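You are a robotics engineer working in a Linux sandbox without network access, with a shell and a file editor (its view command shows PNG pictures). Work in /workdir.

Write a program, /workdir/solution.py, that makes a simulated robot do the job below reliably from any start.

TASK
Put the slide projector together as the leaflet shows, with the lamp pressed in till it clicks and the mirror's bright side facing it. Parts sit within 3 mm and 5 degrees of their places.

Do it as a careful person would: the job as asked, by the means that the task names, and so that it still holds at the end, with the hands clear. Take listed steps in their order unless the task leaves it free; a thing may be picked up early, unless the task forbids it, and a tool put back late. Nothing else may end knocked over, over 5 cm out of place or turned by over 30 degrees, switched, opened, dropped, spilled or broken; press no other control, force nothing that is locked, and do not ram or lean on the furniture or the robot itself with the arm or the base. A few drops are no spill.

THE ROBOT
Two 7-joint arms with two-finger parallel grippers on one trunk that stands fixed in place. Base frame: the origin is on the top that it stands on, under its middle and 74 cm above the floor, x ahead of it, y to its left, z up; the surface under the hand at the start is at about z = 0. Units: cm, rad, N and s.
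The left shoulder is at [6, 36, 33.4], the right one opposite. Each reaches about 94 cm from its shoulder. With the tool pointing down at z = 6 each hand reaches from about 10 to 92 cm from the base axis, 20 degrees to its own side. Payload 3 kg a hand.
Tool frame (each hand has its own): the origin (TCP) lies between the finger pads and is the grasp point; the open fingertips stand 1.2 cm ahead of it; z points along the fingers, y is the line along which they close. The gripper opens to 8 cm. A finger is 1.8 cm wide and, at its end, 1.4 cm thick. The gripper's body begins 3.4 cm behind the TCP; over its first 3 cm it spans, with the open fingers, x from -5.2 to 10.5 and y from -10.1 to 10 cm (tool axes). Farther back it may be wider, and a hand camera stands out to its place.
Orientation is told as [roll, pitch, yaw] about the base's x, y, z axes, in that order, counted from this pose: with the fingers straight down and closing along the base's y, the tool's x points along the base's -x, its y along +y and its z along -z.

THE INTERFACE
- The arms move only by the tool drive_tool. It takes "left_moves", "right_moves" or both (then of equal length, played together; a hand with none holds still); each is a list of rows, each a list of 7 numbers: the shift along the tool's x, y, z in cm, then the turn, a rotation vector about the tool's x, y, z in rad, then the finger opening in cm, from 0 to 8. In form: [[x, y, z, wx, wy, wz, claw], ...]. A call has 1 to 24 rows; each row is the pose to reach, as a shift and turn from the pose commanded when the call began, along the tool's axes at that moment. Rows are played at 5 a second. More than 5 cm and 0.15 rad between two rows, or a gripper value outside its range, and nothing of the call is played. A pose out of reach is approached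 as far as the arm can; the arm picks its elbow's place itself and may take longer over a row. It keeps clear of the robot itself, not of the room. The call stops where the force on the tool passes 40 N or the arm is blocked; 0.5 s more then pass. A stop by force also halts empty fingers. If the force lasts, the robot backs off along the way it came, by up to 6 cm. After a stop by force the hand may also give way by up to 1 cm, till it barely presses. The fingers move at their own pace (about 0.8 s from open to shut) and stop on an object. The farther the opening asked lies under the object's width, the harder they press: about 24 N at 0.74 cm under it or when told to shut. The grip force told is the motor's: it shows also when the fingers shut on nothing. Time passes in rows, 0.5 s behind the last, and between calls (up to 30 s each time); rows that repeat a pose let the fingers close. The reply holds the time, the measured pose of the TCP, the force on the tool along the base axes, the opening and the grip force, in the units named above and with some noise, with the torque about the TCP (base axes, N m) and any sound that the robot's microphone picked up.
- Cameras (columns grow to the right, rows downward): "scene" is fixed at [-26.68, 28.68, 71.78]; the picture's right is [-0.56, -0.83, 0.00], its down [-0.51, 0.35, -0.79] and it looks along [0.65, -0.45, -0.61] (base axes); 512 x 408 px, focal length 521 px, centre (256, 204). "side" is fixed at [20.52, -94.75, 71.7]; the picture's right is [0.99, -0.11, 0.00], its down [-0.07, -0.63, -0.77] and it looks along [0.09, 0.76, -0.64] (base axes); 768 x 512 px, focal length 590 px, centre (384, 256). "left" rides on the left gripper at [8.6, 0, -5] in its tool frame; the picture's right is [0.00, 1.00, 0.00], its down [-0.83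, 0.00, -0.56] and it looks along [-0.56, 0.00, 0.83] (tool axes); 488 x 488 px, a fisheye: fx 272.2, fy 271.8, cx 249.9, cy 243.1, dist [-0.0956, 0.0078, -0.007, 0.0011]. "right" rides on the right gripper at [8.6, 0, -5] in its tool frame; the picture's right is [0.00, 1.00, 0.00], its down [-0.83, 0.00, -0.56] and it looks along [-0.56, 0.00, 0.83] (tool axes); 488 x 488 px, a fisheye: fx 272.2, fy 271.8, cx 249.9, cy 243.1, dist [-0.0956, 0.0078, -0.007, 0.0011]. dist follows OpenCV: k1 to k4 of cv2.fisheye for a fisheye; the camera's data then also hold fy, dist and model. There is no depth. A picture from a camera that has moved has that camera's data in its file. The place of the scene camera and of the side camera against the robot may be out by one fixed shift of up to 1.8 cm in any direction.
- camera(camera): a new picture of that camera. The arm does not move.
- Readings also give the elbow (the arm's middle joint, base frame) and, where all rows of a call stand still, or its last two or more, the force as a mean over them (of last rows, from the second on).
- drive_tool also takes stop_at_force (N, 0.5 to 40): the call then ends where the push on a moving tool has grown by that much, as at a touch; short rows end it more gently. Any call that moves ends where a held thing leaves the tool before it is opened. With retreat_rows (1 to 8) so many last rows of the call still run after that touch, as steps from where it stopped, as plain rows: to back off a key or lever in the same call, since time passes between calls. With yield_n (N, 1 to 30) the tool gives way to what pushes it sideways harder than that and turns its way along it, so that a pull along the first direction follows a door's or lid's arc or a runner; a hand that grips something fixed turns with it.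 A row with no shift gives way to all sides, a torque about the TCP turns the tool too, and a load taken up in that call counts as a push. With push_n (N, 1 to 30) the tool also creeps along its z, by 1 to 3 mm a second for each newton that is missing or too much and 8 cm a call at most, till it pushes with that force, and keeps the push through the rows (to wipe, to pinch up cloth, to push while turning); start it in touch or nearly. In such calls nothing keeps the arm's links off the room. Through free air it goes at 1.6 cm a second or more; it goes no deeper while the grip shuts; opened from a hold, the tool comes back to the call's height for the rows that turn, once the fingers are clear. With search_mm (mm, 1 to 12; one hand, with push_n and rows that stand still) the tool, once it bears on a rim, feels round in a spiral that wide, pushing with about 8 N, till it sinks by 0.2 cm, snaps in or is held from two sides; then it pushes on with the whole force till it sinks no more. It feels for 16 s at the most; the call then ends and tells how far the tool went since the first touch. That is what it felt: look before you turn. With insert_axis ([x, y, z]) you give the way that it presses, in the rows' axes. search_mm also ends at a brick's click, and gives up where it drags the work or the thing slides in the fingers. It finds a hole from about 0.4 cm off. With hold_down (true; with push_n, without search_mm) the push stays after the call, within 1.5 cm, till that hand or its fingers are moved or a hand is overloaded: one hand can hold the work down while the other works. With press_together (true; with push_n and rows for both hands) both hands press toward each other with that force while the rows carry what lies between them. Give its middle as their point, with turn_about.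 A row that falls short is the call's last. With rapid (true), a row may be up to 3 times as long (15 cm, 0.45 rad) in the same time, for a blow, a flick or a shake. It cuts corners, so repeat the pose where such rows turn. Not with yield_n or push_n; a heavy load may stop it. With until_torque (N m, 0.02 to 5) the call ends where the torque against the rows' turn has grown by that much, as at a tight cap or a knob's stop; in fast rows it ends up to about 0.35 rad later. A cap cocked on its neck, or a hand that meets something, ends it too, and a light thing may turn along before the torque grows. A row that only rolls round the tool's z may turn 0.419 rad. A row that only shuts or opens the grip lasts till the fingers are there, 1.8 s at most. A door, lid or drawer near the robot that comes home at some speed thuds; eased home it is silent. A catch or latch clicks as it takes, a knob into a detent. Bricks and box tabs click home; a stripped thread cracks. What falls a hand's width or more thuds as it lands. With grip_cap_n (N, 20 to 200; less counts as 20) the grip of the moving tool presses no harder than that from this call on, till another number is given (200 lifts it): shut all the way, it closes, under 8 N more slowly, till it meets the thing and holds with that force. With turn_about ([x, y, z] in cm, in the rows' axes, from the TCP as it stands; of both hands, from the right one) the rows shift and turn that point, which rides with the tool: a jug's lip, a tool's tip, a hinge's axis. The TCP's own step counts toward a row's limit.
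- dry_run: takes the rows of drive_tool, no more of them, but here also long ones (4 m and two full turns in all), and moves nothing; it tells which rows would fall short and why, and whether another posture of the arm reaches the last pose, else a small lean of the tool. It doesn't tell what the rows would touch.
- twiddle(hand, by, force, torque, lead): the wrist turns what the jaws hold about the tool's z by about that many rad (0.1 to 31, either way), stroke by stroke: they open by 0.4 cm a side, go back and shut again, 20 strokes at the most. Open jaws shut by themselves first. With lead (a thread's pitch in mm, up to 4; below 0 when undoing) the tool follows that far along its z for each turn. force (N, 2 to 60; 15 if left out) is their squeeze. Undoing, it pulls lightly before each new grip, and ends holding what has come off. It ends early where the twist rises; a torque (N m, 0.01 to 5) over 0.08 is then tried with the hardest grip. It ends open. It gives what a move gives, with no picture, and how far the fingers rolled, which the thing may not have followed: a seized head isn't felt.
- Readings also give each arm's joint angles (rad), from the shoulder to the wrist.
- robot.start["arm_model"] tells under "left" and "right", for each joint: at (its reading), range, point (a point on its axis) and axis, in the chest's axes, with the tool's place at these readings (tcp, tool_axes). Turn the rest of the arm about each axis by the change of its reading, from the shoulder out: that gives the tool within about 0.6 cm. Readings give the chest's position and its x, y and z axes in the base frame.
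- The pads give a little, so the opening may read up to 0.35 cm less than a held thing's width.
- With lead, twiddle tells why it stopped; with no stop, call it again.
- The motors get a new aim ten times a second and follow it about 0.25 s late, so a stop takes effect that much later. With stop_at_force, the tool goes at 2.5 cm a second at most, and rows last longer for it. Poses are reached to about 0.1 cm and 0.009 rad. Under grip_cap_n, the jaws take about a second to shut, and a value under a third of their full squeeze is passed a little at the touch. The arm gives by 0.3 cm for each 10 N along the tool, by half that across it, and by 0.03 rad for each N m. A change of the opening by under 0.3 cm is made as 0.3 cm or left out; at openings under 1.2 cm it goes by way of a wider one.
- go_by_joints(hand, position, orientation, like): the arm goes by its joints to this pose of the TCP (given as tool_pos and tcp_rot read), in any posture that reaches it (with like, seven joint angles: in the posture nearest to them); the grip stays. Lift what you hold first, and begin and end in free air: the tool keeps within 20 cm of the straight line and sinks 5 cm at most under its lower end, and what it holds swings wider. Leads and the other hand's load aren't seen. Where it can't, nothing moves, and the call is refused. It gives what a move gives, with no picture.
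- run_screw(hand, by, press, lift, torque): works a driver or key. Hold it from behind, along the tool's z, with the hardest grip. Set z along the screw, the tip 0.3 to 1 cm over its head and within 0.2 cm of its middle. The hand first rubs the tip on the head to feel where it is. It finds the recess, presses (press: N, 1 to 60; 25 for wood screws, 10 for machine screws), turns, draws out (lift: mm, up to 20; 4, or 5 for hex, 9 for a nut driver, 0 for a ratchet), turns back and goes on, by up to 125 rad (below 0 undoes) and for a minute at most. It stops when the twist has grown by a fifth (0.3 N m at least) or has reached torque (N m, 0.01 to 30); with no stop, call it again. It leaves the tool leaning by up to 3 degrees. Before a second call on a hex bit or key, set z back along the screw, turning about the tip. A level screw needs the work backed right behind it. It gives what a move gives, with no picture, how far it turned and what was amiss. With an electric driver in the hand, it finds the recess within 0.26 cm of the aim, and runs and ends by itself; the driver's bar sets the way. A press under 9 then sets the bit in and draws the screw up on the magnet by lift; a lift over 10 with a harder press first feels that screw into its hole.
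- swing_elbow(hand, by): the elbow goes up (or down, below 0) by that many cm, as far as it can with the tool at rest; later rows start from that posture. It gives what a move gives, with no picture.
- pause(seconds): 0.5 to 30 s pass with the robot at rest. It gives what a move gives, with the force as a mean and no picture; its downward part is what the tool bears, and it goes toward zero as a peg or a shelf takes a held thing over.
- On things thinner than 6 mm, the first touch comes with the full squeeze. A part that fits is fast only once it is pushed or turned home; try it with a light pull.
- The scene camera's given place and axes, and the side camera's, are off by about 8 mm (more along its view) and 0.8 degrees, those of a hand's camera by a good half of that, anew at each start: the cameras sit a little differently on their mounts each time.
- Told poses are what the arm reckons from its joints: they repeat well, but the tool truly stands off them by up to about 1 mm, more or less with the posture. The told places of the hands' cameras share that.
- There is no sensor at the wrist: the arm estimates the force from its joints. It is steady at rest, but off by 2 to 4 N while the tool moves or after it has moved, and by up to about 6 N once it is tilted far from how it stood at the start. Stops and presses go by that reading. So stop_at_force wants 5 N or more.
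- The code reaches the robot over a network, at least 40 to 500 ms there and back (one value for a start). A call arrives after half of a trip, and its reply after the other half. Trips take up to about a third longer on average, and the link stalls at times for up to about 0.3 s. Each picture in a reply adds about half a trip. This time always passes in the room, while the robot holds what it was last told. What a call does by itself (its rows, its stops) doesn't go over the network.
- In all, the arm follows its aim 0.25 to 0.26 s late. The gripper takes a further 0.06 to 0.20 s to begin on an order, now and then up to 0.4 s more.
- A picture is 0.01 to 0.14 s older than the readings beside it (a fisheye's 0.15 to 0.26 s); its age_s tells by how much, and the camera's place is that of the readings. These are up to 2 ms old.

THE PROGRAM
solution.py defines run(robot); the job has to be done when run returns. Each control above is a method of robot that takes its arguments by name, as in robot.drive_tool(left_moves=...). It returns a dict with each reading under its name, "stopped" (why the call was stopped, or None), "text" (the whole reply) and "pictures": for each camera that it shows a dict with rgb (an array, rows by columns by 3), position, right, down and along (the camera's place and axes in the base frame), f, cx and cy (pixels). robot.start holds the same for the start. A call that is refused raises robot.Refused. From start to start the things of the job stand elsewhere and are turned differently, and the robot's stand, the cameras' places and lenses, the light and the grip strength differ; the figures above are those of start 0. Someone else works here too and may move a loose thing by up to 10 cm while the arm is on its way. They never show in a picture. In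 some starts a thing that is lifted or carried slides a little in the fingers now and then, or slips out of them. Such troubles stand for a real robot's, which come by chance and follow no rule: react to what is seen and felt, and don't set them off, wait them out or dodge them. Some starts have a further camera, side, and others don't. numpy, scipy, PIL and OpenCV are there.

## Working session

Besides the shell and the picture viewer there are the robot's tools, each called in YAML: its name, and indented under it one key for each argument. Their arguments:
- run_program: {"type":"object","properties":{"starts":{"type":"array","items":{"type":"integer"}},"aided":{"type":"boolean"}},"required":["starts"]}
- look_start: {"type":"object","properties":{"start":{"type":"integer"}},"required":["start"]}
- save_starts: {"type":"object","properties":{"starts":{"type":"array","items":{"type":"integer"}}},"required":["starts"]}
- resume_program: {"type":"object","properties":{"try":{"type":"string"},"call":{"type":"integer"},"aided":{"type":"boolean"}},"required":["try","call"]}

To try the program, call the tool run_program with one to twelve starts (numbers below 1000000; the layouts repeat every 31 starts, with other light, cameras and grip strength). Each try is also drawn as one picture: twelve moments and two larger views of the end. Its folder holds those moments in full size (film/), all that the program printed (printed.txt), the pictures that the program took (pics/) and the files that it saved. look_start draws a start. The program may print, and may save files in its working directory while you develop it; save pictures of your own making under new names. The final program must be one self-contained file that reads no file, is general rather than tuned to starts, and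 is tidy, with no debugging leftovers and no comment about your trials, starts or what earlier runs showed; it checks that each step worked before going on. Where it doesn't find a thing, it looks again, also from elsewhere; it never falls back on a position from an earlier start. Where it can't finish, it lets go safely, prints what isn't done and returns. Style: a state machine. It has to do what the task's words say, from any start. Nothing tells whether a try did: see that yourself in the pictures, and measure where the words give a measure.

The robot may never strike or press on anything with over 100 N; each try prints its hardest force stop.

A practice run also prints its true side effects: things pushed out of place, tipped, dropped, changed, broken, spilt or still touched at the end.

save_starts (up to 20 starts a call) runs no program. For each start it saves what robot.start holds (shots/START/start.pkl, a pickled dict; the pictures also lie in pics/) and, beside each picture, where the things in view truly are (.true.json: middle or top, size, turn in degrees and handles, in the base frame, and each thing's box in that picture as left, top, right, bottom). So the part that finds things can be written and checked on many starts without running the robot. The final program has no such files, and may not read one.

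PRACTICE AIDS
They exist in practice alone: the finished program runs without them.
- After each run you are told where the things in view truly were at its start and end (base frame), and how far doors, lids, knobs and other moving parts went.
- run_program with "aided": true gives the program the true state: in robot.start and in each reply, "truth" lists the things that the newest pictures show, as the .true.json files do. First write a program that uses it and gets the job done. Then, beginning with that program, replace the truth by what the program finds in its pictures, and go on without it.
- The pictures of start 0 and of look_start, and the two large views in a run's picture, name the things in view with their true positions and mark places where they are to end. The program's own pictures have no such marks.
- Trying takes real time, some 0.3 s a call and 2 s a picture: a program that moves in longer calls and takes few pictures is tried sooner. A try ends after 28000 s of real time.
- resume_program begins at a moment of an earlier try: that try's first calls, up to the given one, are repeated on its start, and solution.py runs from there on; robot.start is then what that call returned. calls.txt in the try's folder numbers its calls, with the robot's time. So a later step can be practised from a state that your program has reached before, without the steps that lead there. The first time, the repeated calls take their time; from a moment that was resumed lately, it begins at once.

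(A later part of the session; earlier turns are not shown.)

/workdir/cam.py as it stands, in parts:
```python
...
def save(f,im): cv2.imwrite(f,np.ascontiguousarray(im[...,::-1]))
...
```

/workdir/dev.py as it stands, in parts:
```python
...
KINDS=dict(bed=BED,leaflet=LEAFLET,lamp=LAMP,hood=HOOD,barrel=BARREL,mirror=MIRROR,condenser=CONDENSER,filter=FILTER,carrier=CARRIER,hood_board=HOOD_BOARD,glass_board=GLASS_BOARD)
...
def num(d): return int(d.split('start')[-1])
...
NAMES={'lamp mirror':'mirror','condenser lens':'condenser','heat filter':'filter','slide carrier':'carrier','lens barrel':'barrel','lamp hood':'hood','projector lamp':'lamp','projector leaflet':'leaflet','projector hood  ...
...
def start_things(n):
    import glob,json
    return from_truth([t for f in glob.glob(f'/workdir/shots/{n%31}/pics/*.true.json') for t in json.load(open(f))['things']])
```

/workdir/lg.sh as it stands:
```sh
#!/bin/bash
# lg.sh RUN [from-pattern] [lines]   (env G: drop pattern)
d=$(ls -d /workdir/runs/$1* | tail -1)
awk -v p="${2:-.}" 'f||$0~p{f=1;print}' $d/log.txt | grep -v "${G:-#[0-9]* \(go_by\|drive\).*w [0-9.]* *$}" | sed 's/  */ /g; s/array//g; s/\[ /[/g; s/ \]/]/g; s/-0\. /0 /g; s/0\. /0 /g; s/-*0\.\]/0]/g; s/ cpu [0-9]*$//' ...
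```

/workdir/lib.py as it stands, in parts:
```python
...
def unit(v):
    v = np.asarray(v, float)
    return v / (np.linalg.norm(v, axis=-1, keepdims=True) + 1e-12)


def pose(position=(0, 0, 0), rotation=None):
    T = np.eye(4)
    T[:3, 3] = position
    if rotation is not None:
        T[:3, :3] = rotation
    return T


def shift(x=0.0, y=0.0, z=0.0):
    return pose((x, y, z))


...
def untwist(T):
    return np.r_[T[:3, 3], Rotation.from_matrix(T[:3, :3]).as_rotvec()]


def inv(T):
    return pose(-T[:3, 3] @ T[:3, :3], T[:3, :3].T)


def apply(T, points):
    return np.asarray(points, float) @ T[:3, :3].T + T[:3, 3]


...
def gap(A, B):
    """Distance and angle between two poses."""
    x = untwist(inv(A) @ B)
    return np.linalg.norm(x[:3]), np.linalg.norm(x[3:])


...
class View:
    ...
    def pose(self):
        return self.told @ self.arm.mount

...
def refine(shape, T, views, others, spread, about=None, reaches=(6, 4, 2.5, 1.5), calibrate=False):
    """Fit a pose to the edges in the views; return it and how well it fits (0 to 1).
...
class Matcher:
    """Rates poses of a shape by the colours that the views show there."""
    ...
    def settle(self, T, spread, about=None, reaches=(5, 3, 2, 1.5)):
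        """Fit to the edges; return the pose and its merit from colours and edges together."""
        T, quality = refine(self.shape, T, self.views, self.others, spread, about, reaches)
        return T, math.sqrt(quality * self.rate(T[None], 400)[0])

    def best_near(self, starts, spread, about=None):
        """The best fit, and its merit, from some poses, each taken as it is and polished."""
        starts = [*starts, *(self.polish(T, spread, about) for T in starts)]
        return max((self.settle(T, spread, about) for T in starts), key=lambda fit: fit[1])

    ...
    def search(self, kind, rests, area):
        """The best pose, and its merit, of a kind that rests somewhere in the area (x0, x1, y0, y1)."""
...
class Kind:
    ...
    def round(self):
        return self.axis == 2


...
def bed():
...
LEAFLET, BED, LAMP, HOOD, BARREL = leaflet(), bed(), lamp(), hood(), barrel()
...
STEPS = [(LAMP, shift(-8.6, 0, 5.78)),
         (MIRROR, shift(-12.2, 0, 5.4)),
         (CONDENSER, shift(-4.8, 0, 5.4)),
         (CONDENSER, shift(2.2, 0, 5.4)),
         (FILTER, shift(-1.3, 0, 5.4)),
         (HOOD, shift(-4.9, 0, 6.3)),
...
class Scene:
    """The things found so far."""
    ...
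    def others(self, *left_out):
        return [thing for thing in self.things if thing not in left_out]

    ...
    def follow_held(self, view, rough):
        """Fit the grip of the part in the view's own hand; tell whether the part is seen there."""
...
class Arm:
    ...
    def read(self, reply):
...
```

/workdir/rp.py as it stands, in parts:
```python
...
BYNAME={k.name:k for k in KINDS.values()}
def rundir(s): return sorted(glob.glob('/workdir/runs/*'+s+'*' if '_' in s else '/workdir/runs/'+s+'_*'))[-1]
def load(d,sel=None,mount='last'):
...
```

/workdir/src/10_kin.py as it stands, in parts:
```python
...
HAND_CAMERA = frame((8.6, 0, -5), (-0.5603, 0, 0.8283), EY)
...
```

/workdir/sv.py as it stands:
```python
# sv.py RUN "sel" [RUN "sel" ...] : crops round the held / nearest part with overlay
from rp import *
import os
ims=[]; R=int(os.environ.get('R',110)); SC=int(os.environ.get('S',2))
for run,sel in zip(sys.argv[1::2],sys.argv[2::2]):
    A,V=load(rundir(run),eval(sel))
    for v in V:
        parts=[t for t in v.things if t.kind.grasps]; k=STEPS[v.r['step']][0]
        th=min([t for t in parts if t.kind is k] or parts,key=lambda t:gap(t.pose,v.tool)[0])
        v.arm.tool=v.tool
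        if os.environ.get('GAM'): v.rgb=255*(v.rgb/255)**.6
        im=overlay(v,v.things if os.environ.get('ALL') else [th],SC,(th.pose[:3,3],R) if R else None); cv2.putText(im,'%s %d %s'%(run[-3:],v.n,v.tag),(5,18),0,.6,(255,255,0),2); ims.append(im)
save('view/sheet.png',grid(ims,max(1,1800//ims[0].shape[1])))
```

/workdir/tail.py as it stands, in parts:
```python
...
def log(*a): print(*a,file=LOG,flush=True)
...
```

View /workdir/view/sheet.png

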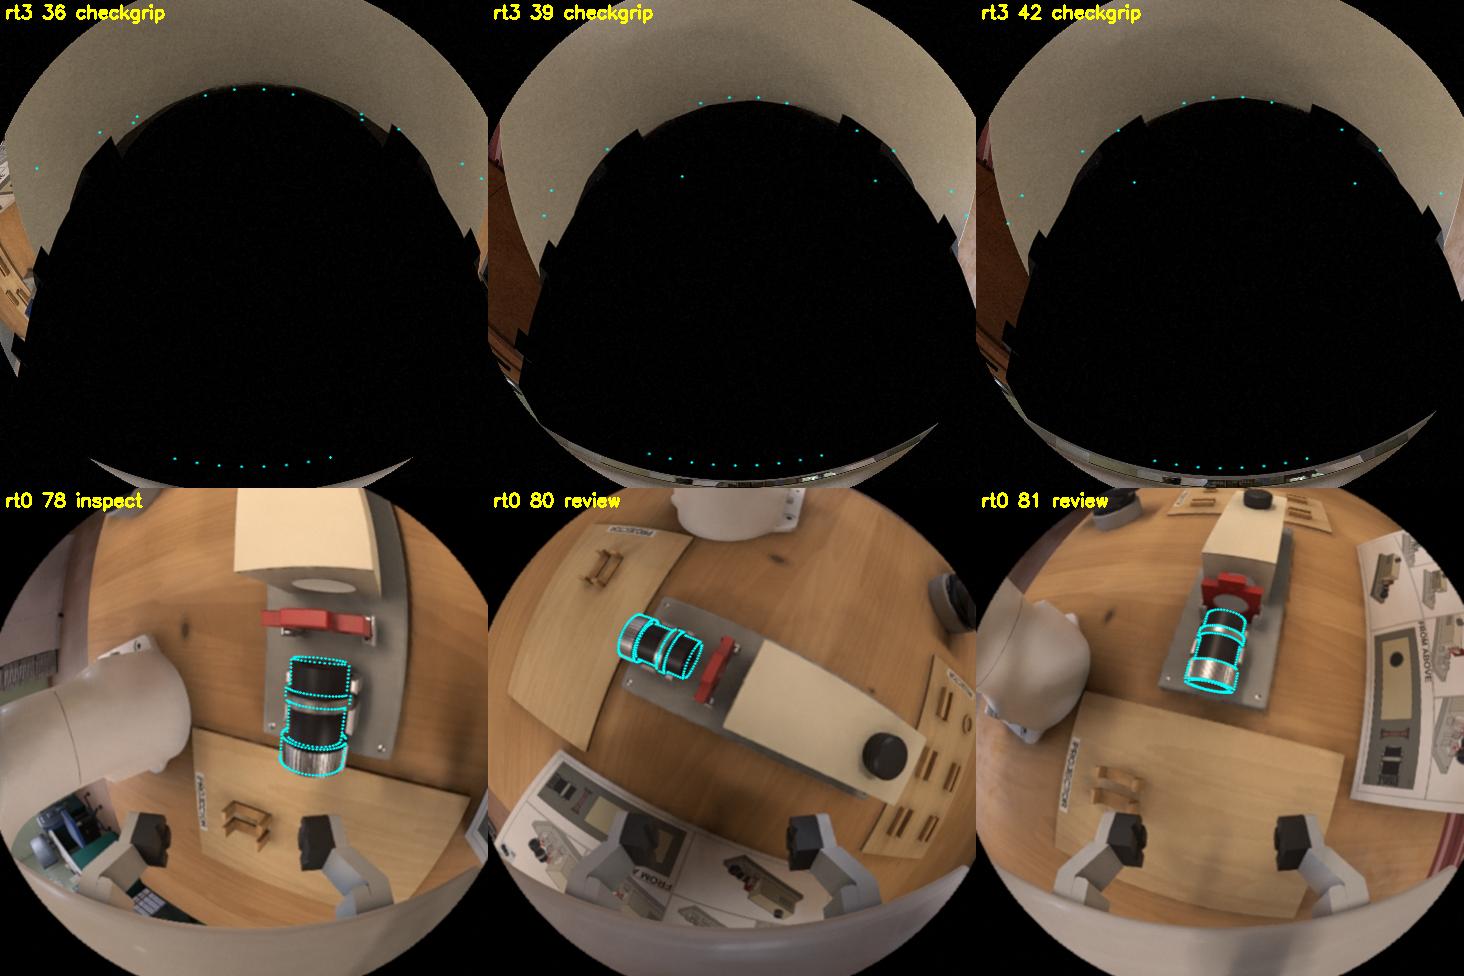

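```bash
cd /workdir && R=120 S=2 python sv.py 017_start2 "[44,46,47,48,50,51]"; ./lg.sh 017_start7 "choose lens" 75
```

```text
choose lens barrel
 move lens barrel right relay w 6.75 rough [-0.02 0.03 0] [0.98 0.19 -0.08] take [44.19 -25.85 2.22] [-0.19 -0.07 -0.98] 8.0 put [55.98 -61.06 2.17] [-0.07 -0.19 -0.98] 7.75
approach lens barrel
 view 43
 follow lens barrel True 0.63 0.61 [44.24 -25.85 2.16] tilt 0.00 moved 0.05 0.02
grasp lens barrel
check_grip lens barrel
 view 44
 held True 0.24 0.33 [-0.06 -0.15 0.02 -0.01 0 -0.02]
carry lens barrel
check_grip lens barrel
 view 45
 held True 0.44 [0.11 -0.02 0.01 0 0 0]
lower lens barrel
 #269 drive r t436 [55.95 -60.87 2.2] F [2. 0 -1.] w 6.92 TOUCH 
 above 0.02
release lens barrel
choose lens barrel
 move lens barrel right final w 4.3 [-0.19 0 2.6] [0.97 0 0.26] take [54.16 -59.2 2.34] [-0.18 0.18 -0.97] 6.1 put [33.71 -29.49 5.63] [-0.25 -0.26 -0.93] 5.3
approach lens barrel
 view 46
 follow lens barrel True 0.50 0.48 [56.14 -61.13 2.15] tilt 0.00 moved 0.16 0.00
grasp lens barrel
check_grip lens barrel
 view 47
 held True 0.22 0.22 [0.17 -0.04 -0.12 0 0 0]
carry lens barrel
check_grip lens barrel
 view 48
 held True 0.40 0.40 [0.2 -0.05 0.08 0 0.06 0]
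check_bed lens barrel
 bedfit 0.54 [-0.15 0.13 0 0 0 0.01]
lower lens barrel
 #289 drive r t470 [33.73 -29.05 6.82] F [1. 0 -1.] w 4.3 TOUCH 
 above 1.28
feel lens barrel
 view 49
 held True 0.29 0.29 [0.01 0.01 -0.03 0 -0.03 0]
 #292 drive r t476 [33.62 -29.19 5.65] F [1. 0 1.] w 4.3 STOP it sank and bears again, or is held from two sides; the commanded pose is now the measure 
TROUBLE it does not go in
recover lens barrel
check_grip lens barrel
 view 50
 held True 0.28 0.30 [0.02 0 -0.13 0 -0.01 -0.02]
check_bed lens barrel
 bedfit 0.55 [-0.1 0.05 0 0 0 0]
lower lens barrel
 #299 drive r t490 [33.57 -29.04 6.02] F [2. -2. -1.] w 4.32 TOUCH 
 above 0.65
feel lens barrel
 view 51
 held True 0.23 0.25 [0.94 -0.53 2.89 -0.01 -0.39 -0.01]
TROUBLE it has shifted in the fingers
recover lens barrel
check_grip lens barrel
 view 52
 held True 0.25 0.26 [-0.61 0.04 0.33 -0.01 -0.25 0.01]
replan lens barrel
 move lens barrel right relay w 4.32 [-2.37 -0.54 -0.08] [0.64 0 0.77] put [58.44 -48.59 4.52] [-0.54 0.55 -0.64] 5.32
carry lens barrel
check_grip lens barrel
 view 53
 held False 0.20 0.21 [0 0 0 0 0 0]
set_down lens barrel
 #314 drive r t519 [57.95 -48.89 3.95] F [3. -1. -3.] w 4.32 TOUCH 
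TROUBLE it hung badly and was laid down
recover lens barrel
choose lens barrel
seek lens barrel
 view 54
 search lens barrel 0.69 (([58.88, -50.02, 2.25]), ([-0.68, 0.73, 0.04])) 1s
choose lens barrel
 move lens barrel right final w 4.3 [-0.5 0 2.6] [1. 0 0] take [57.11 -48.14 2.86] [-0.03 0.03 -1.] 6.1 put [34.01 -29.37 5.87] [-0.5 0 -0.87] 5.3
approach lens barrel
 view 55
```

View /workdir/view/sheet.png

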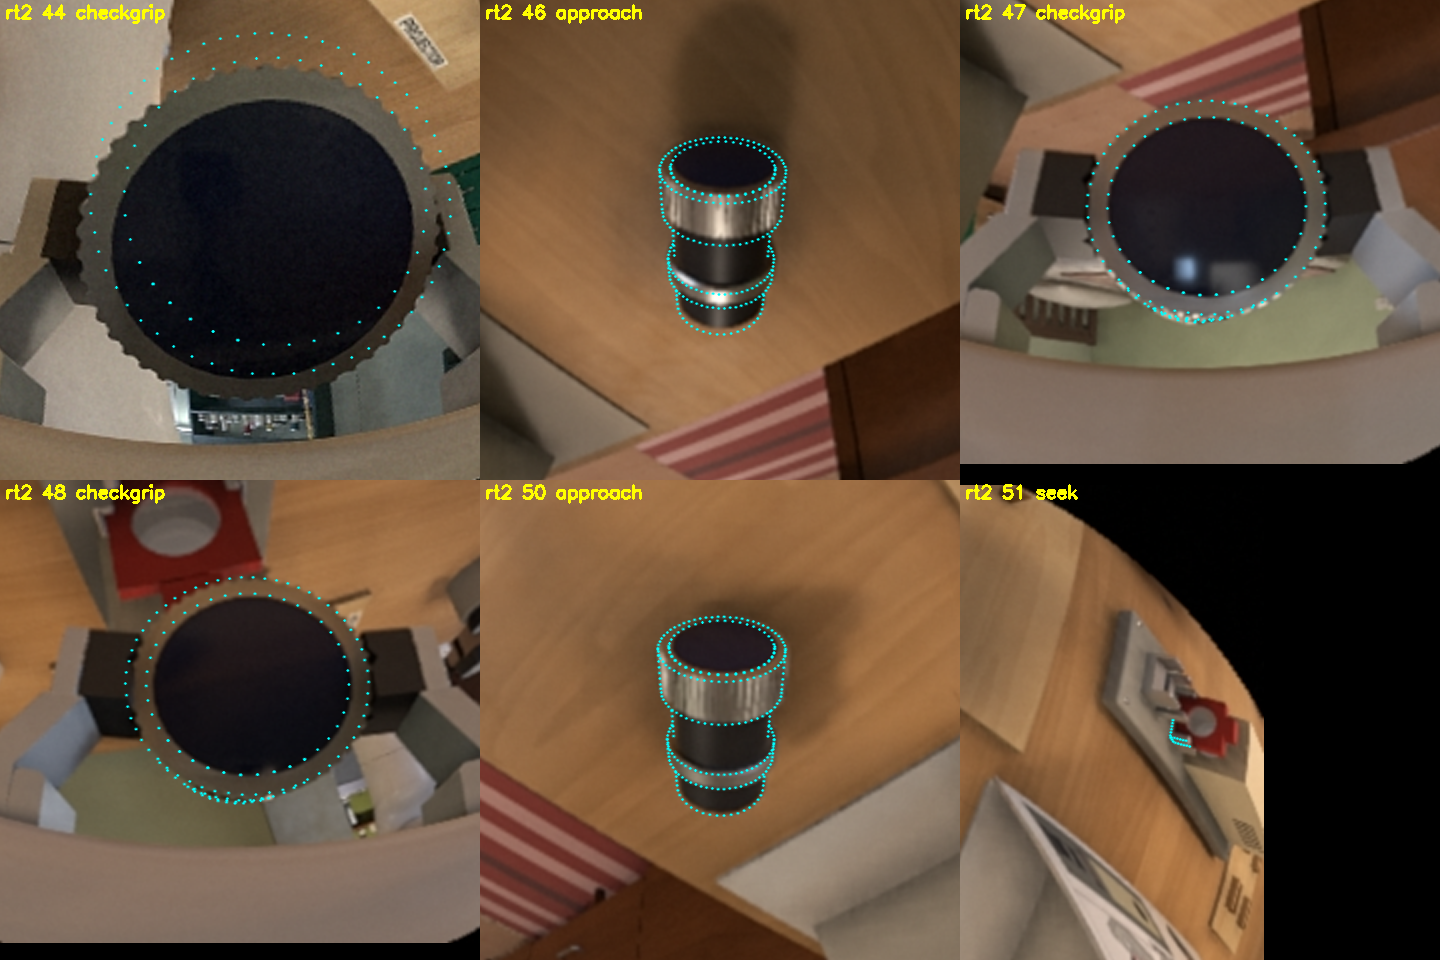

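```bash
cd /workdir && cat > stat.py <<'E'
import sys,glob,re
for d in sorted(sum([glob.glob('/workdir/runs/%s*'%r) for r in sys.argv[2:]],[])):
    out=[];cur=''
    for l in open(d+'/log.txt'):
        w=l.split(); l=' '.join(w).replace('[ ','[').replace(' ]',']').replace('-0. ','0 ').replace('0. ','0 ').replace('0.','.')
        if w[0]=='move':
            if cur: out.append(cur)
            m=re.match(r'move (.*?) (left|right) (final|relay) w (\S+) (rough)?',l); cur='%s %s%s%s'%(m[1][:6],m[2][0],m[3][0],'R' if m[5] else '')
        elif w[0]=='held': m=re.match(r'held (\w+) (.*?) (\[.*)',l); v=[abs(float(x)) for x in m[3].strip('[]').split()]; cur+=' H%s(%.2f,%.2f)'%(m[2].split()[-1],max(v[:3]),max(v[3:]))
        elif w[0]=='bedfit': cur+=' B'+','.join(l.split('[')[1].split()[:2])
        elif w[0]=='above': cur+=' ^'+l.split()[1]
        elif w[0]=='feel': cur+=' feel'
        elif w[0]=='sits': m=re.match(r'sits .*? (True|False|None) (\S+) (\S+)',l); cur+=' S%s%s/%s'%(m[1][0],m[2],m[3])
        elif w[0]=='TROUBLE': cur+=' !'+l[8:26]
    out.append(cur); print(d.split('/')[-1])
    for o in out:
        if re.match(sys.argv[1],o): print('  ',o[:230])
E
python stat.py "lamp|mirror|conde|heat|slide" 017
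```

```text
Traceback (most recent call last):
  File "/workdir/stat.py", line 9, in <module>
    elif w[0]=='held': m=re.match(r'held (\w+) (.*?) (\[.*)',l); v=[abs(float(x)) for x in m[3].strip('[]').split()]; cur+=' H%s(%.2f,%.2f)'%(m[2].split()[-1],max(v[:3]),max(v[3:]))
                                                                        ~~~~~^^^
ValueError: could not convert string to float: '.'
```

```bash
cd /workdir && mv stat.py sts.py && sed -i "s/.replace('-0. ','0 ').replace('0. ','0 ').replace('0.','.')/.replace('-0.]','0]').replace('0.]','0]').replace('-0. ','0 ').replace('0. ','0 ').replace('0.','.')/" sts.py && python sts.py "lamp|mirror|conde|heat|slide" 017
```

```text
017_start0
   lamp lrR H.49(0.39,0.34)
   lamp lrR H.46(0.11,0.02) ^.20
   lamp lf H.58(0.13,0.00) H.51(0.14,0.04) B-.07,.03 ^.10 ST.39/.40
   mirror rf H.73(0.05,0.01) H.73(0.03,0.01) B.09,.04 ^-.04 ST.58/.60
   conden lf H.56(0.05,0.02) H.59(0.02,0.01) B-.06,-.11 ^-.00 ST.53/.54
   conden lf H.54(0.04,0.03) H.56(0.04,0.00) B-.01,-.06 ^-.02 ST.51/.53
   heat f lf H.66(0.03,0.02) H.66(0.03,0.00) B-.02,-.03 ^-.00 ST.59/.60
   slide  lf H.71(0.02,0.02) H.70(0.06,0.00) B0,-.02 ^.02 ST.66/.66
017_start1
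   lamp rrR H.36(0.16,0.12) H.43(0.22,0.03) ^.16
   lamp rf H.58(0.19,0.03) H.48(0.12,0.01) B-.02,.15 ^.07 ST.39/.40
   mirror lf H.68(0.12,0.03) H.70(0.05,0.00) B.09,-.18 ^2.21 feel H.70(0.04,0.01) ^.02 ST.62/.64
   conden lf H.56(0.11,0.03) H.61(0.02,0.00) B.15,-.09 ^.05 ST.56/.58
   conden lf H.53(0.12,0.04) H.60(0.04,0.01) B0,-.06 ^.05 ST.52/.53
   heat f rf H.71(0.05,0.03) H.72(0.04,0.01) B0,.1 ^-.03 ST.59/.62
   slide  lf H.69(0.38,0.04)
   slide  lr H.70(0.05,0.01) ^.11
   slide  lf H.69(0.10,0.01) H.70(0.05,0.00) B0,-.13 ^.07 ST.66/.66
017_start2
   lamp rrR H.58(0.33,0.11) H.58(0.20,0.00) ^.17
   lamp lf H.60(0.16,0.04) H.52(0.09,0.01) B-.1,.05 ^.15 ST.40/.42
   mirror lf !it lies otherwise 
   mirror lf H.70(0.02,0.02) H.69(0.03,0.00) B.07,-.01 ^.04 ST.68/.68
   conden lf H.59(0.08,0.03) H.58(0.01,0.00) B.07,.02 ^.06 ST.54/.54
   conden lf H.56(0.02,0.02) H.57(0.03,0.00) B-.01,.03 ^.01 ST.53/.52
   heat f lf H.71(0.04,0.03) H.73(0.05,0.01) B.03,-.01 ^.04 ST.61/.61
   slide  lf H.71(0.08,0.02) H.71(0.03,0.00) B0,.1 ^.03 ST.66/.66
017_start3
   lamp rrR H.37(0.42,0.03) H.42(0.35,0.03) ^.05
   lamp lf H.56(0.06,0.02) H.53(0.06,0.01) B-.2,-.04 ^.12 ST.38/.40
   mirror lf !it lies otherwise 
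   mirror lf H.72(0.05,0.03) H.72(0.02,0.00) B.05,-.02 ^.02 ST.66/.67
   conden lf H.56(0.06,0.03) H.58(0.01,0.00) B.05,-.01 ^-.01 ST.56/.56
   conden lf H.58(0.08,0.02) H.58(0.08,0.01) B0,0 ^.04 ST.55/.56
   heat f lf H.70(0.06,0.03) H.74(0.02,0.00) B0,.01 ^.02 ST.63/.65
017_start5
   lamp rf H.41(0.23,0.31)
   lamp rf H.34(0.22,0.37)
   lamp rf H.42(0.13,0.39)
   lamp rf H.35(0.12,0.43)
   lamp rf H.45(0.18,0.43)
   lamp rf H.37(0.15,0.42)
   lamp rf H.45(0.23,0.43)
   lamp rf H.37(0.17,0.43)
   lamp rr H.40(0.61,0.14) ^-.10
   lamp rf H.59(0.13,0.03) H.53(0.15,0.01) B.02,.09 ^.06 ST.42/.43
   mirror lf !it lies otherwise 
   mirror lf H.70(0.11,0.02) H.71(0.03,0.00) B.05,.04 ^.08 ST.67/.67
   conden lf H.60(0.06,0.03) H.63(0.01,0.00) B.01,.02 ^.04 ST.58/.57
   conden lf H.58(0.14,0.03) H.62(0.04,0.00) B0,-.01 ^.08 ST.53/.53
   heat f lf H.71(0.09,0.03) H.75(0.04,0.00) B.01,0 ^.07 ST.65/.66
   slide  lf H.73(0.09,0.01) H.72(0.02,0.00) B0,.15 ^.05 ST.63/.64
017_start7
   lamp lf H.62(0.12,0.04) H.58(0.07,0.02) B-.1,-.02 ^.71 feel H.51(0.03,0.06) ^.10 ST.46/.47
   mirror lf H.73(1.80,0.02)
   mirror lf H.77(0.02,0.00) B.07,-.1 ^2.40 feel H.62(2.36,0.01) ^.03 ST.69/.70
   conden lf H.55(0.08,0.03) H.59(0.04,0.00) B.02,-.04 ^-.00 ST.57/.58
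   conden lf H.56(0.07,0.02) H.64(0.03,0.00) B0,-.02 ^.07 ST.54/.53
   heat f rf H.79(0.09,0.03) H.80(0.02,0.00) B0,.12 ^.04 ST.63/.63
   slide  lf H.73(0.02,0.01) H.72(0.02,0.00) B0,-.01 ^-.00 ST.65/.67
```

```bash
cd /workdir && for s in 017_start1 017_start7; do grep -h -B7 -A4 "^feel" runs/$s/log.txt | grep "bedfit\|#\|^feel\|^--" | sed 's/  */ /g' | cut -c1-90 | head -24; done; R=130 S=1 python sv.py 017_start5 "range(10,22)"
```

```text
 bedfit 0.37 [ 0.09 -0.18 0. 0. 0. 0.01]
 #126 drive l t240 [33.73 -2.76 17.99] F [ 1. -0. -1.] w 5.6 
 #127 drive l t246 [33.75 -2.88 9.59] F [-0. -1. 0.] w 5.6 TOUCH 
feel mirror cpu 42
 #128 drive l t247 [33.75 -2.87 9.6 ] F [-1. -1. 1.] w 5.6 
 bedfit 0.41 [-0.1 -0.02 0. 0. 0. 0. ]
 #57 drive l t99 [33.91 -6.66 17.48] F [-1. 0. 0.] w 2.51 
 #58 drive l t105 [33.93 -6.67 7.96] F [-1. 0. 1.] w 2.51 
 #59 drive l t106 [33.9 -6.57 7.69] F [ 1. -1. -1.] w 2.51 TOUCH 
feel lamp cpu 30
 #60 drive l t107 [33.9 -6.57 7.7 ] F [ 1. -1. -1.] w 2.51 
 #62 drive l t116 [34.22 -6.8 7.1 ] F [0. 2. 1.] w 2.51 STOP it sank and bears again, or i
--
 bedfit 0.43 [ 0.07 -0.1 -0. 0. 0. 0. ]
 #96 drive l t164 [33.65 -2.86 19.84] F [-2. 0. 1.] w 5.5 
 #97 drive l t169 [33.61 -2.91 11.61] F [-1. -1. -0.] w 2.23 STOP the held thing left the 
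feel mirror cpu 33
 #98 drive l t169 [33.6 -2.9 11.6] F [-1. -1. -1.] w 0.0 
--
 bedfit 0.54 [-0.15 0.13 -0. 0. 0. 0.01]
 #288 drive r t465 [ 33.68 -29.06 15.36] F [ 2. -1. -2.] w 4.3 
 #289 drive r t470 [ 33.73 -29.05 6.82] F [ 1. -0. -1.] w 4.3 TOUCH 
feel lens barrel cpu 57
 #290 drive r t471 [ 33.73 -29.05 6.83] F [ 2. -0. -1.] w 4.3 
 #292 drive r t476 [ 33.62 -29.19 5.65] F [1. 0. 1.] w 4.3 STOP it sank and bears again, o
--
 bedfit 0.55 [-0.1 0.05 -0. 0. 0. 0. ]
 #297 drive r t483 [ 33.71 -29.05 15.76] F [ 2. -0. -3.] w 4.3 
 #298 drive r t488 [ 33.63 -29.02 6.39] F [ 1. -1. 0.] w 4.3 
```

View /workdir/view/sheet.png

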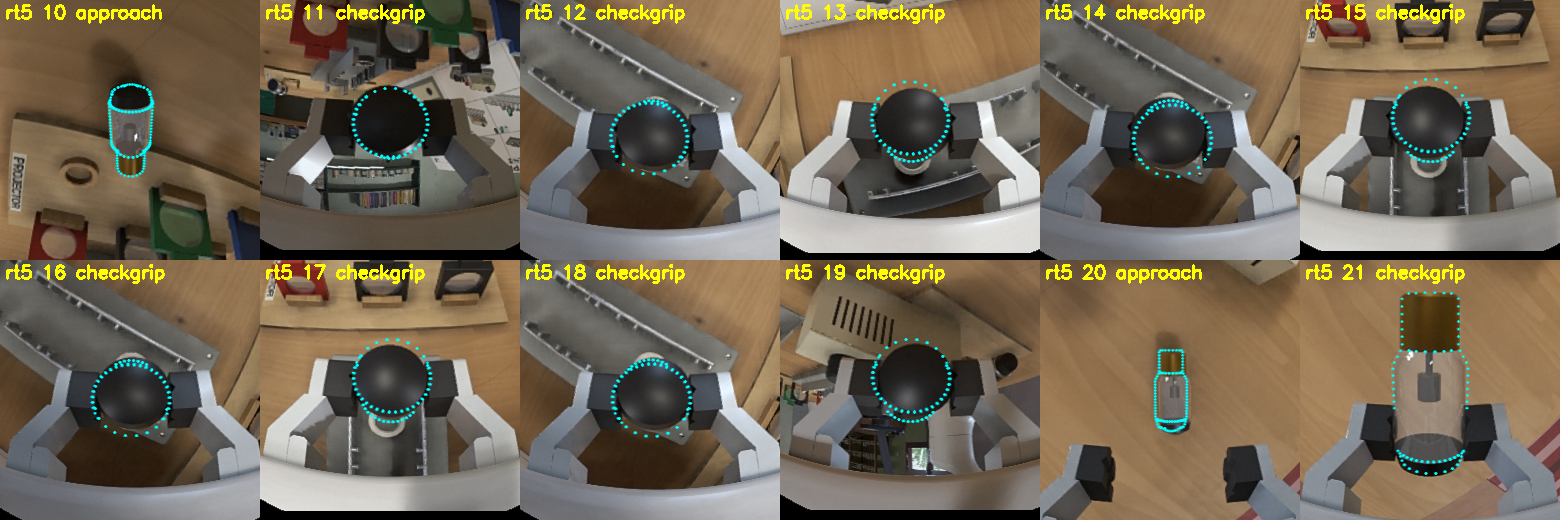

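```bash
cd /workdir && cat > e1.py <<'E'
from rp import *
rows=[]
for run in sys.argv[1:]:
  for d in sorted(glob.glob('/workdir/runs/%s*'%run)):
    fs=sorted(glob.glob(d+'/v*.pkl')); sel=[n for n,f in enumerate(fs) if 'checkgrip' in f]
    A,V=load(d,sel); tb=[t for t in start_things(num(d)) if t.kind is BED][0].pose; bed0=None
    for v in V:
        k=BYNAME[v.r['held']]; bed=[t for t in v.things if t.kind is BED][0]; bed0=bed.pose if bed0 is None else bed0
        part=min([t for t in v.things if t.kind is k],key=lambda t:gap(t.pose,v.tool)[0]); goal=bed.pose@STEPS[v.r['step']][1]
        if np.linalg.norm((part.pose-goal)[:2,3])>1: continue
        a=v.arm; a.tool=v.tool; a.held=part; a.grip=v.r['grip']; sc=Scene(); sc.things=v.things
        tr=[np.array(t['centre']) for t in v.r['truth'] if NAMES.get(t['name']) and KINDS[NAMES[t['name']]] is k]
        if not tr: continue
        tr=min(tr,key=lambda c:np.linalg.norm(c-part.pose[:3,3])); p0=part.pose; sc.follow_held(v,False)
        T,q=refine(BED.shape,bed.pose,[v],sc.others(bed),[0.15,0.15,0.01,0.001,0.001,0.003],reaches=(4,3,2,1.5))
        g=STEPS[v.r['step']][1]; e=lambda B:((B@g)-(tb@g))[:2,3]
        rows.append(np.r_[part.pose[:2,3]-tr[:2],e(bed0),e(T),p0[:2,3]-tr[:2]]); print(d[-7:],k.name[:5],v.side[0],rows[-1].round(2),'%.2f'%q); a.held=None
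R=np.array(rows); np.save('e1.npy',R)
for w in(0,.5,.75,1): E=R[:,:2]-((1-w)*R[:,2:4]+w*R[:,4:6]); print(w,np.sqrt((E**2).mean(0)),E.mean(0))
E
OMP_NUM_THREADS=1 python e1.py 017 | tail -52
```

```text
_start2 heat  l [-0.03 -0.03 -0.09 -0.02 -0.05 -0.08 -0.05 -0.03] 0.53
_start2 hood r [-0.12  0.   -0.08 -0.02 -0.16 -0.04 -0.08  0.04] 0.55
_start2 slide l [ 0.   -0.07 -0.1  -0.02 -0.03 -0.05 -0.02 -0.04] 0.68
_start2 lens  r [ 0.06 -0.19 -0.12 -0.02 -0.11 -0.06  0.06 -0.19] 0.50
_start2 lens  r [-0.06 -0.2  -0.12 -0.02 -0.09 -0.09 -0.06 -0.2 ] 0.50
_start2 lens  r [-0.06 -0.13 -0.12 -0.02 -0.09  0.25 -0.06 -0.13] 0.55
_start3 lamp l [ 0.01  0.06 -0.   -0.1  -0.05  0.13  0.01 -0.03] 0.36
_start3 mirro l [-0.04 -0.05 -0.   -0.1  -0.05 -0.11 -0.03 -0.03] 0.43
_start3 conde l [-0.05 -0.08 -0.   -0.1  -0.04 -0.08 -0.06 -0.1 ] 0.49
_start3 conde l [ 0.04 -0.06  0.   -0.1  -0.03 -0.04  0.03 -0.11] 0.48
_start3 heat  l [ 0.04  0.    0.   -0.1  -0.02 -0.05  0.03 -0.01] 0.54
_start3 hood r [ 0.04  0.08 -0.   -0.1  -0.03 -0.05  0.04  0.08] 0.00
_start5 lamp r [-0.09  0.07 -0.12 -0.07 -0.16 -0.09 -0.65 -0.38] 0.55
_start5 lamp r [ 0.38 -0.09 -0.12 -0.07 -0.21 -0.05 -0.19  0.19] 0.60
_start5 lamp r [-0.06  0.12 -0.12 -0.07 -0.17 -0.11 -0.72 -0.15] 0.55
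_start5 lamp r [-0.25  0.63 -0.12 -0.07 -0.2  -0.09 -0.12 -0.06] 0.39
_start5 lamp r [-0.04  0.05 -0.12 -0.07 -0.15 -0.11 -0.62 -0.33] 0.55
_start5 lamp r [-0.24  0.58 -0.12 -0.07 -0.18 -0.12 -0.17 -0.17] 0.38
_start5 lamp r [-0.01  0.09 -0.12 -0.07 -0.16 -0.1  -0.64 -0.34] 0.55
_start5 lamp r [-0.14 -0.03 -0.12 -0.07 -0.03 -0.09 -0.04  0.13] 0.51
_start5 mirro l [ 0.02 -0.11 -0.12 -0.07 -0.04 -0.14  0.02 -0.11] 0.45
_start5 conde l [ 0.   -0.07 -0.12 -0.07 -0.03 -0.11 -0.01 -0.09] 0.52
_start5 conde l [-0.02 -0.1  -0.11 -0.07 -0.05 -0.11  0.01 -0.08] 0.49
_start5 heat  l [-0.05 -0.02 -0.11 -0.07 -0.04 -0.12 -0.03 -0.07] 0.57
_start5 hood r [-0.23 -0.11 -0.12 -0.07 -0.24 -0.14 -0.05 -0.17] 0.57
_start5 slide l [ 0.04 -0.04 -0.1  -0.07  0.02 -0.12  0.02 -0.05] 0.39
_start5 lens  r [-0.05 -0.06 -0.1  -0.07 -0.11  0.14  0.21 -0.04] 0.69
_start7 lamp l [ 0.06 -0.02  0.   -0.04 -0.02  0.07  0.08 -0.14] 0.41
_start7 mirro l [-0.05 -0.01  0.   -0.04 -0.11 -0.1  -0.07  0.01] 0.43
_start7 conde l [-0.07 -0.05  0.   -0.04 -0.09 -0.05 -0.06 -0.04] 0.50
_start7 conde l [-0.01 -0.    0.   -0.04 -0.09 -0.04 -0.01 -0.01] 0.51
_start7 heat  r [ 0.07 -0.01  0.   -0.04  0.05 -0.04  0.09  0.  ] 0.58
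_start7 hood r [ 0.1  -0.11  0.   -0.04 -0.02 -0.04 -0.13 -0.04] 0.00
_start7 slide l [-0.1  -0.05  0.   -0.04 -0.04 -0.04 -0.08 -0.05] 0.38
_start7 lens  r [ 0.1  -0.09  0.   -0.04  0.11  0.12  0.11  0.14] 0.55
_start7 lens  r [ 0.01  0.07  0.   -0.04  0.09  0.14  0.    0.07] 0.55
_start7 lens  r [ 0.2  -0.18  0.   -0.04  0.12  0.17  0.15  0.04] 0.55
_start7 lens  r [ 0.39  0.18  0.   -0.04  0.1   0.19  0.04 -0.08] 0.57
_start7 lens  r [ 0.06 -0.02  0.   -0.04  0.1   0.1   0.16  0.47] 0.54
_start7 lens  r [ 0.19 -0.03  0.   -0.04  0.14  0.14  0.12  0.17] 0.57
_start7 lens  r [ 0.14 -0.05  0.   -0.04  0.11  0.15  0.03 -0.05] 0.57
_start7 lens  r [ 0.11 -0.01  0.   -0.04  0.09  0.14  0.11  0.19] 0.53
_start7 lens  r [ 0.17  2.07  0.   -0.04  0.09  0.12  0.74  0.13] 0.48
_start7 lens  r [ 1.26  2.05  0.   -0.04  0.14  0.07 -0.32  1.87] 0.44
_start7 lens  l [-0.08 -0.02  0.   -0.04 -0.03  0.27 -0.1  -0.04] 0.52
_start7 lens  l [-0.1  -0.06  0.   -0.04 -0.04  0.25 -0.02  0.02] 0.54
_start7 lens  l [-0.04 -0.06  0.   -0.04 -0.05  0.18 -0.06 -0.04] 0.51
_start7 lens  l [ 0.    0.01  0.   -0.04 -0.04  0.23  0.13 -0.  ] 0.52
0 [0.198 0.388] [0.059 0.088]
0.5 [0.18  0.379] [0.06  0.072]
0.75 [0.174 0.378] [0.06  0.063]
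1 [0.169 0.38 ] [0.06  0.055]
```

```bash
cd /workdir && OMP_NUM_THREADS=1 python e1.py 017 015 > e1.txt; python - <<'E'
import numpy as np,re
for ks in('lamp','mirro|conde|heat|slide','hood','lens'):
    R=np.array([[float(x) for x in l.split('[')[1].split(']')[0].split()] for l in open('e1.txt') if re.search(' (%s)'%ks,l) and not l.strip().endswith('0.00')])
    print(ks,len(R),'part',np.median(R[:,:2],0),'local',np.median(R[:,4:6],0),'glob',np.median(R[:,2:4],0))
    for w in(0,.5,1): E=R[:,:2]-((1-w)*R[:,2:4]+w*R[:,4:6]); print('  ',w,np.percentile(np.abs(E),[50,80],axis=0).round(2).tolist(),np.median(E,0).round(2))
E
```

```text
lamp 15 part [0.01 0.06] local [-0.05 -0.05] glob [-0.12 -0.07]
   0 [[0.07, 0.11], [0.12, 0.17]] [0.06 0.11]
   0.5 [[0.09, 0.05], [0.1, 0.18]] [0.06 0.04]
   1 [[0.07, 0.09], [0.11, 0.2]] [ 0.07 -0.03]
mirro|conde|heat|slide 39 part [-0.03 -0.02] local [-0.05 -0.05] glob [ 0.   -0.02]
   0 [[0.07, 0.04], [0.12, 0.07]] [0.01 0.02]
   0.5 [[0.05, 0.04], [0.08, 0.06]] [0.02 0.02]
   1 [[0.03, 0.04], [0.06, 0.07]] [0.02 0.03]
hood 5 part [-0.03 -0.05] local [ 0.   -0.04] glob [-0.02 -0.02]
   0 [[0.05, 0.04], [0.09, 0.05]] [-0.01 -0.04]
   0.5 [[0.03, 0.03], [0.05, 0.05]] [ 0. -0.]
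   1 [[0.02, 0.04], [0.03, 0.06]] [0.02 0.03]
lens 23 part [ 0.09 -0.02] local [0.09 0.14] glob [ 0.   -0.04]
   0 [[0.11, 0.03], [0.19, 0.16]] [0.1 0. ]
   0.5 [[0.07, 0.1], [0.13, 0.16]] [ 0.06 -0.08]
   1 [[0.05, 0.17], [0.08, 0.3]] [ 0.03 -0.13]
```

```bash
cd /workdir && cat > e2.py <<'E'
from rp import *
import re
for d in sorted(glob.glob('/workdir/runs/017*')+glob.glob('/workdir/runs/015*')):
    L=open(d+'/log.txt').read(); seen=set()
    for m in re.finditer(r'view (\d+)\n(?:.*bright.*\n)?\s+held (\w+) (.*?) \[',L):
        r=pickle.load(open(glob.glob(d+'/v%03d_*'%int(m[1]))[0],'rb'))
        if r['held']!=sys.argv[1]: continue
        e=(inv(r['grip'])@HAND_CAMERA)[:3,3]; k=tuple((e/2).round())
        if k in seen: continue
        seen.add(k); print(d[-7:],m[1],e.round(1),'off-axis %.0f'%math.degrees(math.acos(abs(unit(e)[2]))),m[3])
E
python e2.py hood; python e2.py lamp | sort -k1,1 | awk '{print $(NF-2),$(NF-1),$NF}' | tr '\n' ';'; echo;  python e2.py "lens barrel" | sed 's/.*\[//' | tr '\n' ';'
```

```text
start10 37 [10.6  0.   7.9] off-axis 53 0.37 0.38
_start7 33 [10.6  0.   7.9] off-axis 53 0.48
_start0 36 [9.9 0.  2.7] off-axis 75 0.07 0.08
_start0 64 [10.1  0.2  3.8] off-axis 70 0.14 0.15
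_start0 68 [-6.6  0.   7.9] off-axis 40 0.29 0.28
_start1 35 [10.6  0.   7.9] off-axis 53 0.46
_start2 35 [10.6  0.   7.9] off-axis 53 0.53
_start3 36 [-6.6  0.   7.9] off-axis 40 0.15 0.14
_start5 45 [10.6  0.   7.9] off-axis 53 0.55
_start7 33 [10.6  0.   7.9] off-axis 53 0.48
_start7 36 [-6.7  0.  10.3] off-axis 33 0.44
58 0.39 0.49;off-axis 57 0.57;off-axis 46 0.46;off-axis 52 0.54;off-axis 73 0.58;off-axis 80 0.60;36 0.34 0.36;off-axis 82 0.58;off-axis 66 0.58;off-axis 82 0.60;off-axis 85 0.52;49 0.35 0.37;50 0.40 0.42;off-axis 76 0.56;9 0.42 0.41;5 0.29 0.34;off-axis 76 0.59;off-axis 82 0.62;off-axis 82 0.63;off-axis 85 0.58;off-axis 85 0.58;off-axis 73 0.60;
-6.5  7.5  0.3] off-axis 89 0.32 0.35;-9.6  0.   0.1] off-axis 90 0.52;-9.1  0.6 -1.1] off-axis 83 0.42 0.42;-9.   0.5 -1.2] off-axis 82 0.43;-6.5  7.5  0.3] off-axis 89 0.33 0.36;-5.   0.  11.2] off-axis 24 0.21 0.23;-7.7  0.  -4.4] off-axis 60 0.35 0.35;-7.2  0.  -4.4] off-axis 59 0.37 0.37;-1.7  1.2 10.3] off-axis 11 0.15 0.17;-2.8  0.  12.2] off-axis 13 0.27 0.27;-5.5  0.  11.2] off-axis 26 0.23 0.24;-9.   0.7  3.7] off-axis 68 0.39 0.39;-7.7  0.   9.6] off-axis 39 0.27 0.27;-6.5  7.5  0.3] off-axis 89 0.24 0.33;-7.2  0.   9.6] off-axis 37 0.22 0.22;-6.6 -0.1  9.7] off-axis 34 0.29 0.29;-10.8  -0.8   3.8] off-axis 71 0.25 0.26;-12.2  -0.7   1.6] off-axis 83 0.20 0.21;-5.5  0.  11.2] off-axis 26 0.23 0.23;-7.8 -0.1  9. ] off-axis 41 0.34 0.40;-11.   -0.2   8.3] off-axis 53 0.23 0.23;-5.   0.  11.2] off-axis 24 0.30 0.30;-4.8 -0.1 11. ] off-axis 23 0.37 0.37;
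```

```bash
cd /workdir && cat > e3.py <<'E'
from rp import *
for run in sys.argv[1:]:
    d=rundir(run); fs=sorted(glob.glob(d+'/v*.pkl')); sel=[n for n,f in enumerate(fs) if 'inspect' in f or 'review' in f]
    A,V=load(d,sel); V=[v for v in V if v.r['step']==7]
    oth=[t for t in V[-1].things if t.kind is not BARREL]; goal=[t for t in oth if t.kind is BED][0].pose@STEPS[7][1]
    for vs in [[v] for v in V]+[V[:2],V[:3],V[-2:]]:
        m=Matcher(BARREL.shape,vs,oth); T,q=m.settle(goal,np.array([0.06,0.06,0.04,0.01,0.01,0.01])); N,r=m.best_near([goal,shift(z=1.5)@goal],np.array([0.4,0.4,0.6,0.08,0.08,0.05]))
        print(run,[v.n for v in vs],apply(inv(goal),vs[0].pose[:3,3]).round(),'%.2f %.2f'%(q,r),untwist(inv(goal)@T)[:5].round(2),untwist(inv(goal)@N)[:5].round(2))
E
OMP_NUM_THREADS=1 python e3.py 017_start0 017_start1 017_start5 015_start10
```

```text
017_start0 [78] [-16.   4.  -5.] 0.37 0.50 [-0.01  0.12  0.13 -0.    0.01] [-0.17  0.16  0.07 -0.    0.09]
017_start0 [79] [-18.   1.  -1.] 0.45 0.52 [-0.02  0.04  0.18  0.    0.01] [-0.35  0.04  0.06 -0.    0.08]
017_start0 [80] [-24.   1.  -8.] 0.39 0.49 [-0.02  0.06  0.14 -0.    0.01] [-0.06  0.11  0.11  0.    0.1 ]
017_start0 [81] [-22.   3.  10.] 0.30 0.43 [0.01 0.04 0.08 0.   0.01] [ 0.02  0.11 -0.05  0.01  0.11]
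017_start0 [82] [-21.  12.   4.] 0.54 0.56 [ 0.01  0.03  0.19 -0.    0.01] [-0.23  0.16  0.17 -0.01  0.06]
017_start0 [78, 79] [-16.   4.  -5.] 0.43 0.52 [-0.01  0.08  0.17 -0.    0.01] [-0.21  0.15  0.06 -0.    0.09]
017_start0 [78, 79, 80] [-16.   4.  -5.] 0.43 0.51 [-0.01  0.07  0.17 -0.    0.01] [-0.2   0.14  0.07 -0.    0.09]
017_start0 [81, 82] [-22.   3.  10.] 0.40 0.48 [ 0.01  0.03  0.15 -0.    0.01] [-0.2   0.14  0.09  0.01  0.09]
017_start1 [50] [-17.   0.  -5.] 0.49 0.49 [-0.   -0.    0.   -0.   -0.01] [ 0.01 -0.01  0.03 -0.   -0.03]
017_start1 [51] [-23.   1.  -8.] 0.45 0.48 [ 0.02  0.12 -0.12 -0.   -0.  ] [ 0.14  0.24 -0.11  0.01 -0.  ]
017_start1 [50, 51] [-17.   0.  -5.] 0.44 0.46 [-0.   -0.01 -0.02 -0.   -0.  ] [-0.04 -0.03  0.   -0.   -0.04]
017_start1 [50, 51] [-17.   0.  -5.] 0.44 0.46 [-0.   -0.01 -0.02 -0.   -0.  ] [-0.04 -0.03  0.   -0.   -0.04]
017_start1 [50, 51] [-17.   0.  -5.] 0.44 0.46 [-0.   -0.01 -0.02 -0.   -0.  ] [-0.04 -0.03  0.   -0.   -0.04]
017_start5 [62] [-16.   4.  10.] 0.34 0.34 [ 0.01  0.01  0.05 -0.   -0.  ] [-0.02  0.02  0.1  -0.   -0.01]
017_start5 [63] [-23.   0.  -8.] 0.47 0.48 [-0.01 -0.01  0.04 -0.    0.  ] [ 0.06 -0.01  0.07 -0.01  0.  ]
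017_start5 [62, 63] [-16.   4.  10.] 0.42 0.42 [ 0.01  0.    0.05 -0.    0.  ] [ 0.01  0.    0.06 -0.   -0.  ]
017_start5 [62, 63] [-16.   4.  10.] 0.42 0.42 [ 0.01  0.    0.05 -0.    0.  ] [ 0.01  0.    0.06 -0.   -0.  ]
017_start5 [62, 63] [-16.   4.  10.] 0.42 0.42 [ 0.01  0.    0.05 -0.    0.  ] [ 0.01  0.    0.06 -0.   -0.  ]
015_start10 [75] [-19.   1.  -2.] 0.53 0.55 [-0.01 -0.04  0.01  0.   -0.  ] [-0.2  -0.06 -0.02  0.01 -0.  ]
015_start10 [76] [-24.   1.  -7.] 0.50 0.51 [ 0.   -0.03 -0.01 -0.   -0.  ] [ 0.04 -0.06  0.01 -0.01 -0.01]
015_start10 [75, 76] [-19.   1.  -2.] 0.53 0.55 [-0.   -0.03  0.    0.   -0.  ] [-0.08 -0.05 -0.01  0.   -0.  ]
015_start10 [75, 76] [-19.   1.  -2.] 0.53 0.55 [-0.   -0.03  0.    0.   -0.  ] [-0.08 -0.05 -0.01  0.   -0.  ]
015_start10 [75, 76] [-19.   1.  -2.] 0.53 0.55 [-0.   -0.03  0.    0.   -0.  ] [-0.08 -0.05 -0.01  0.   -0.  ]
```

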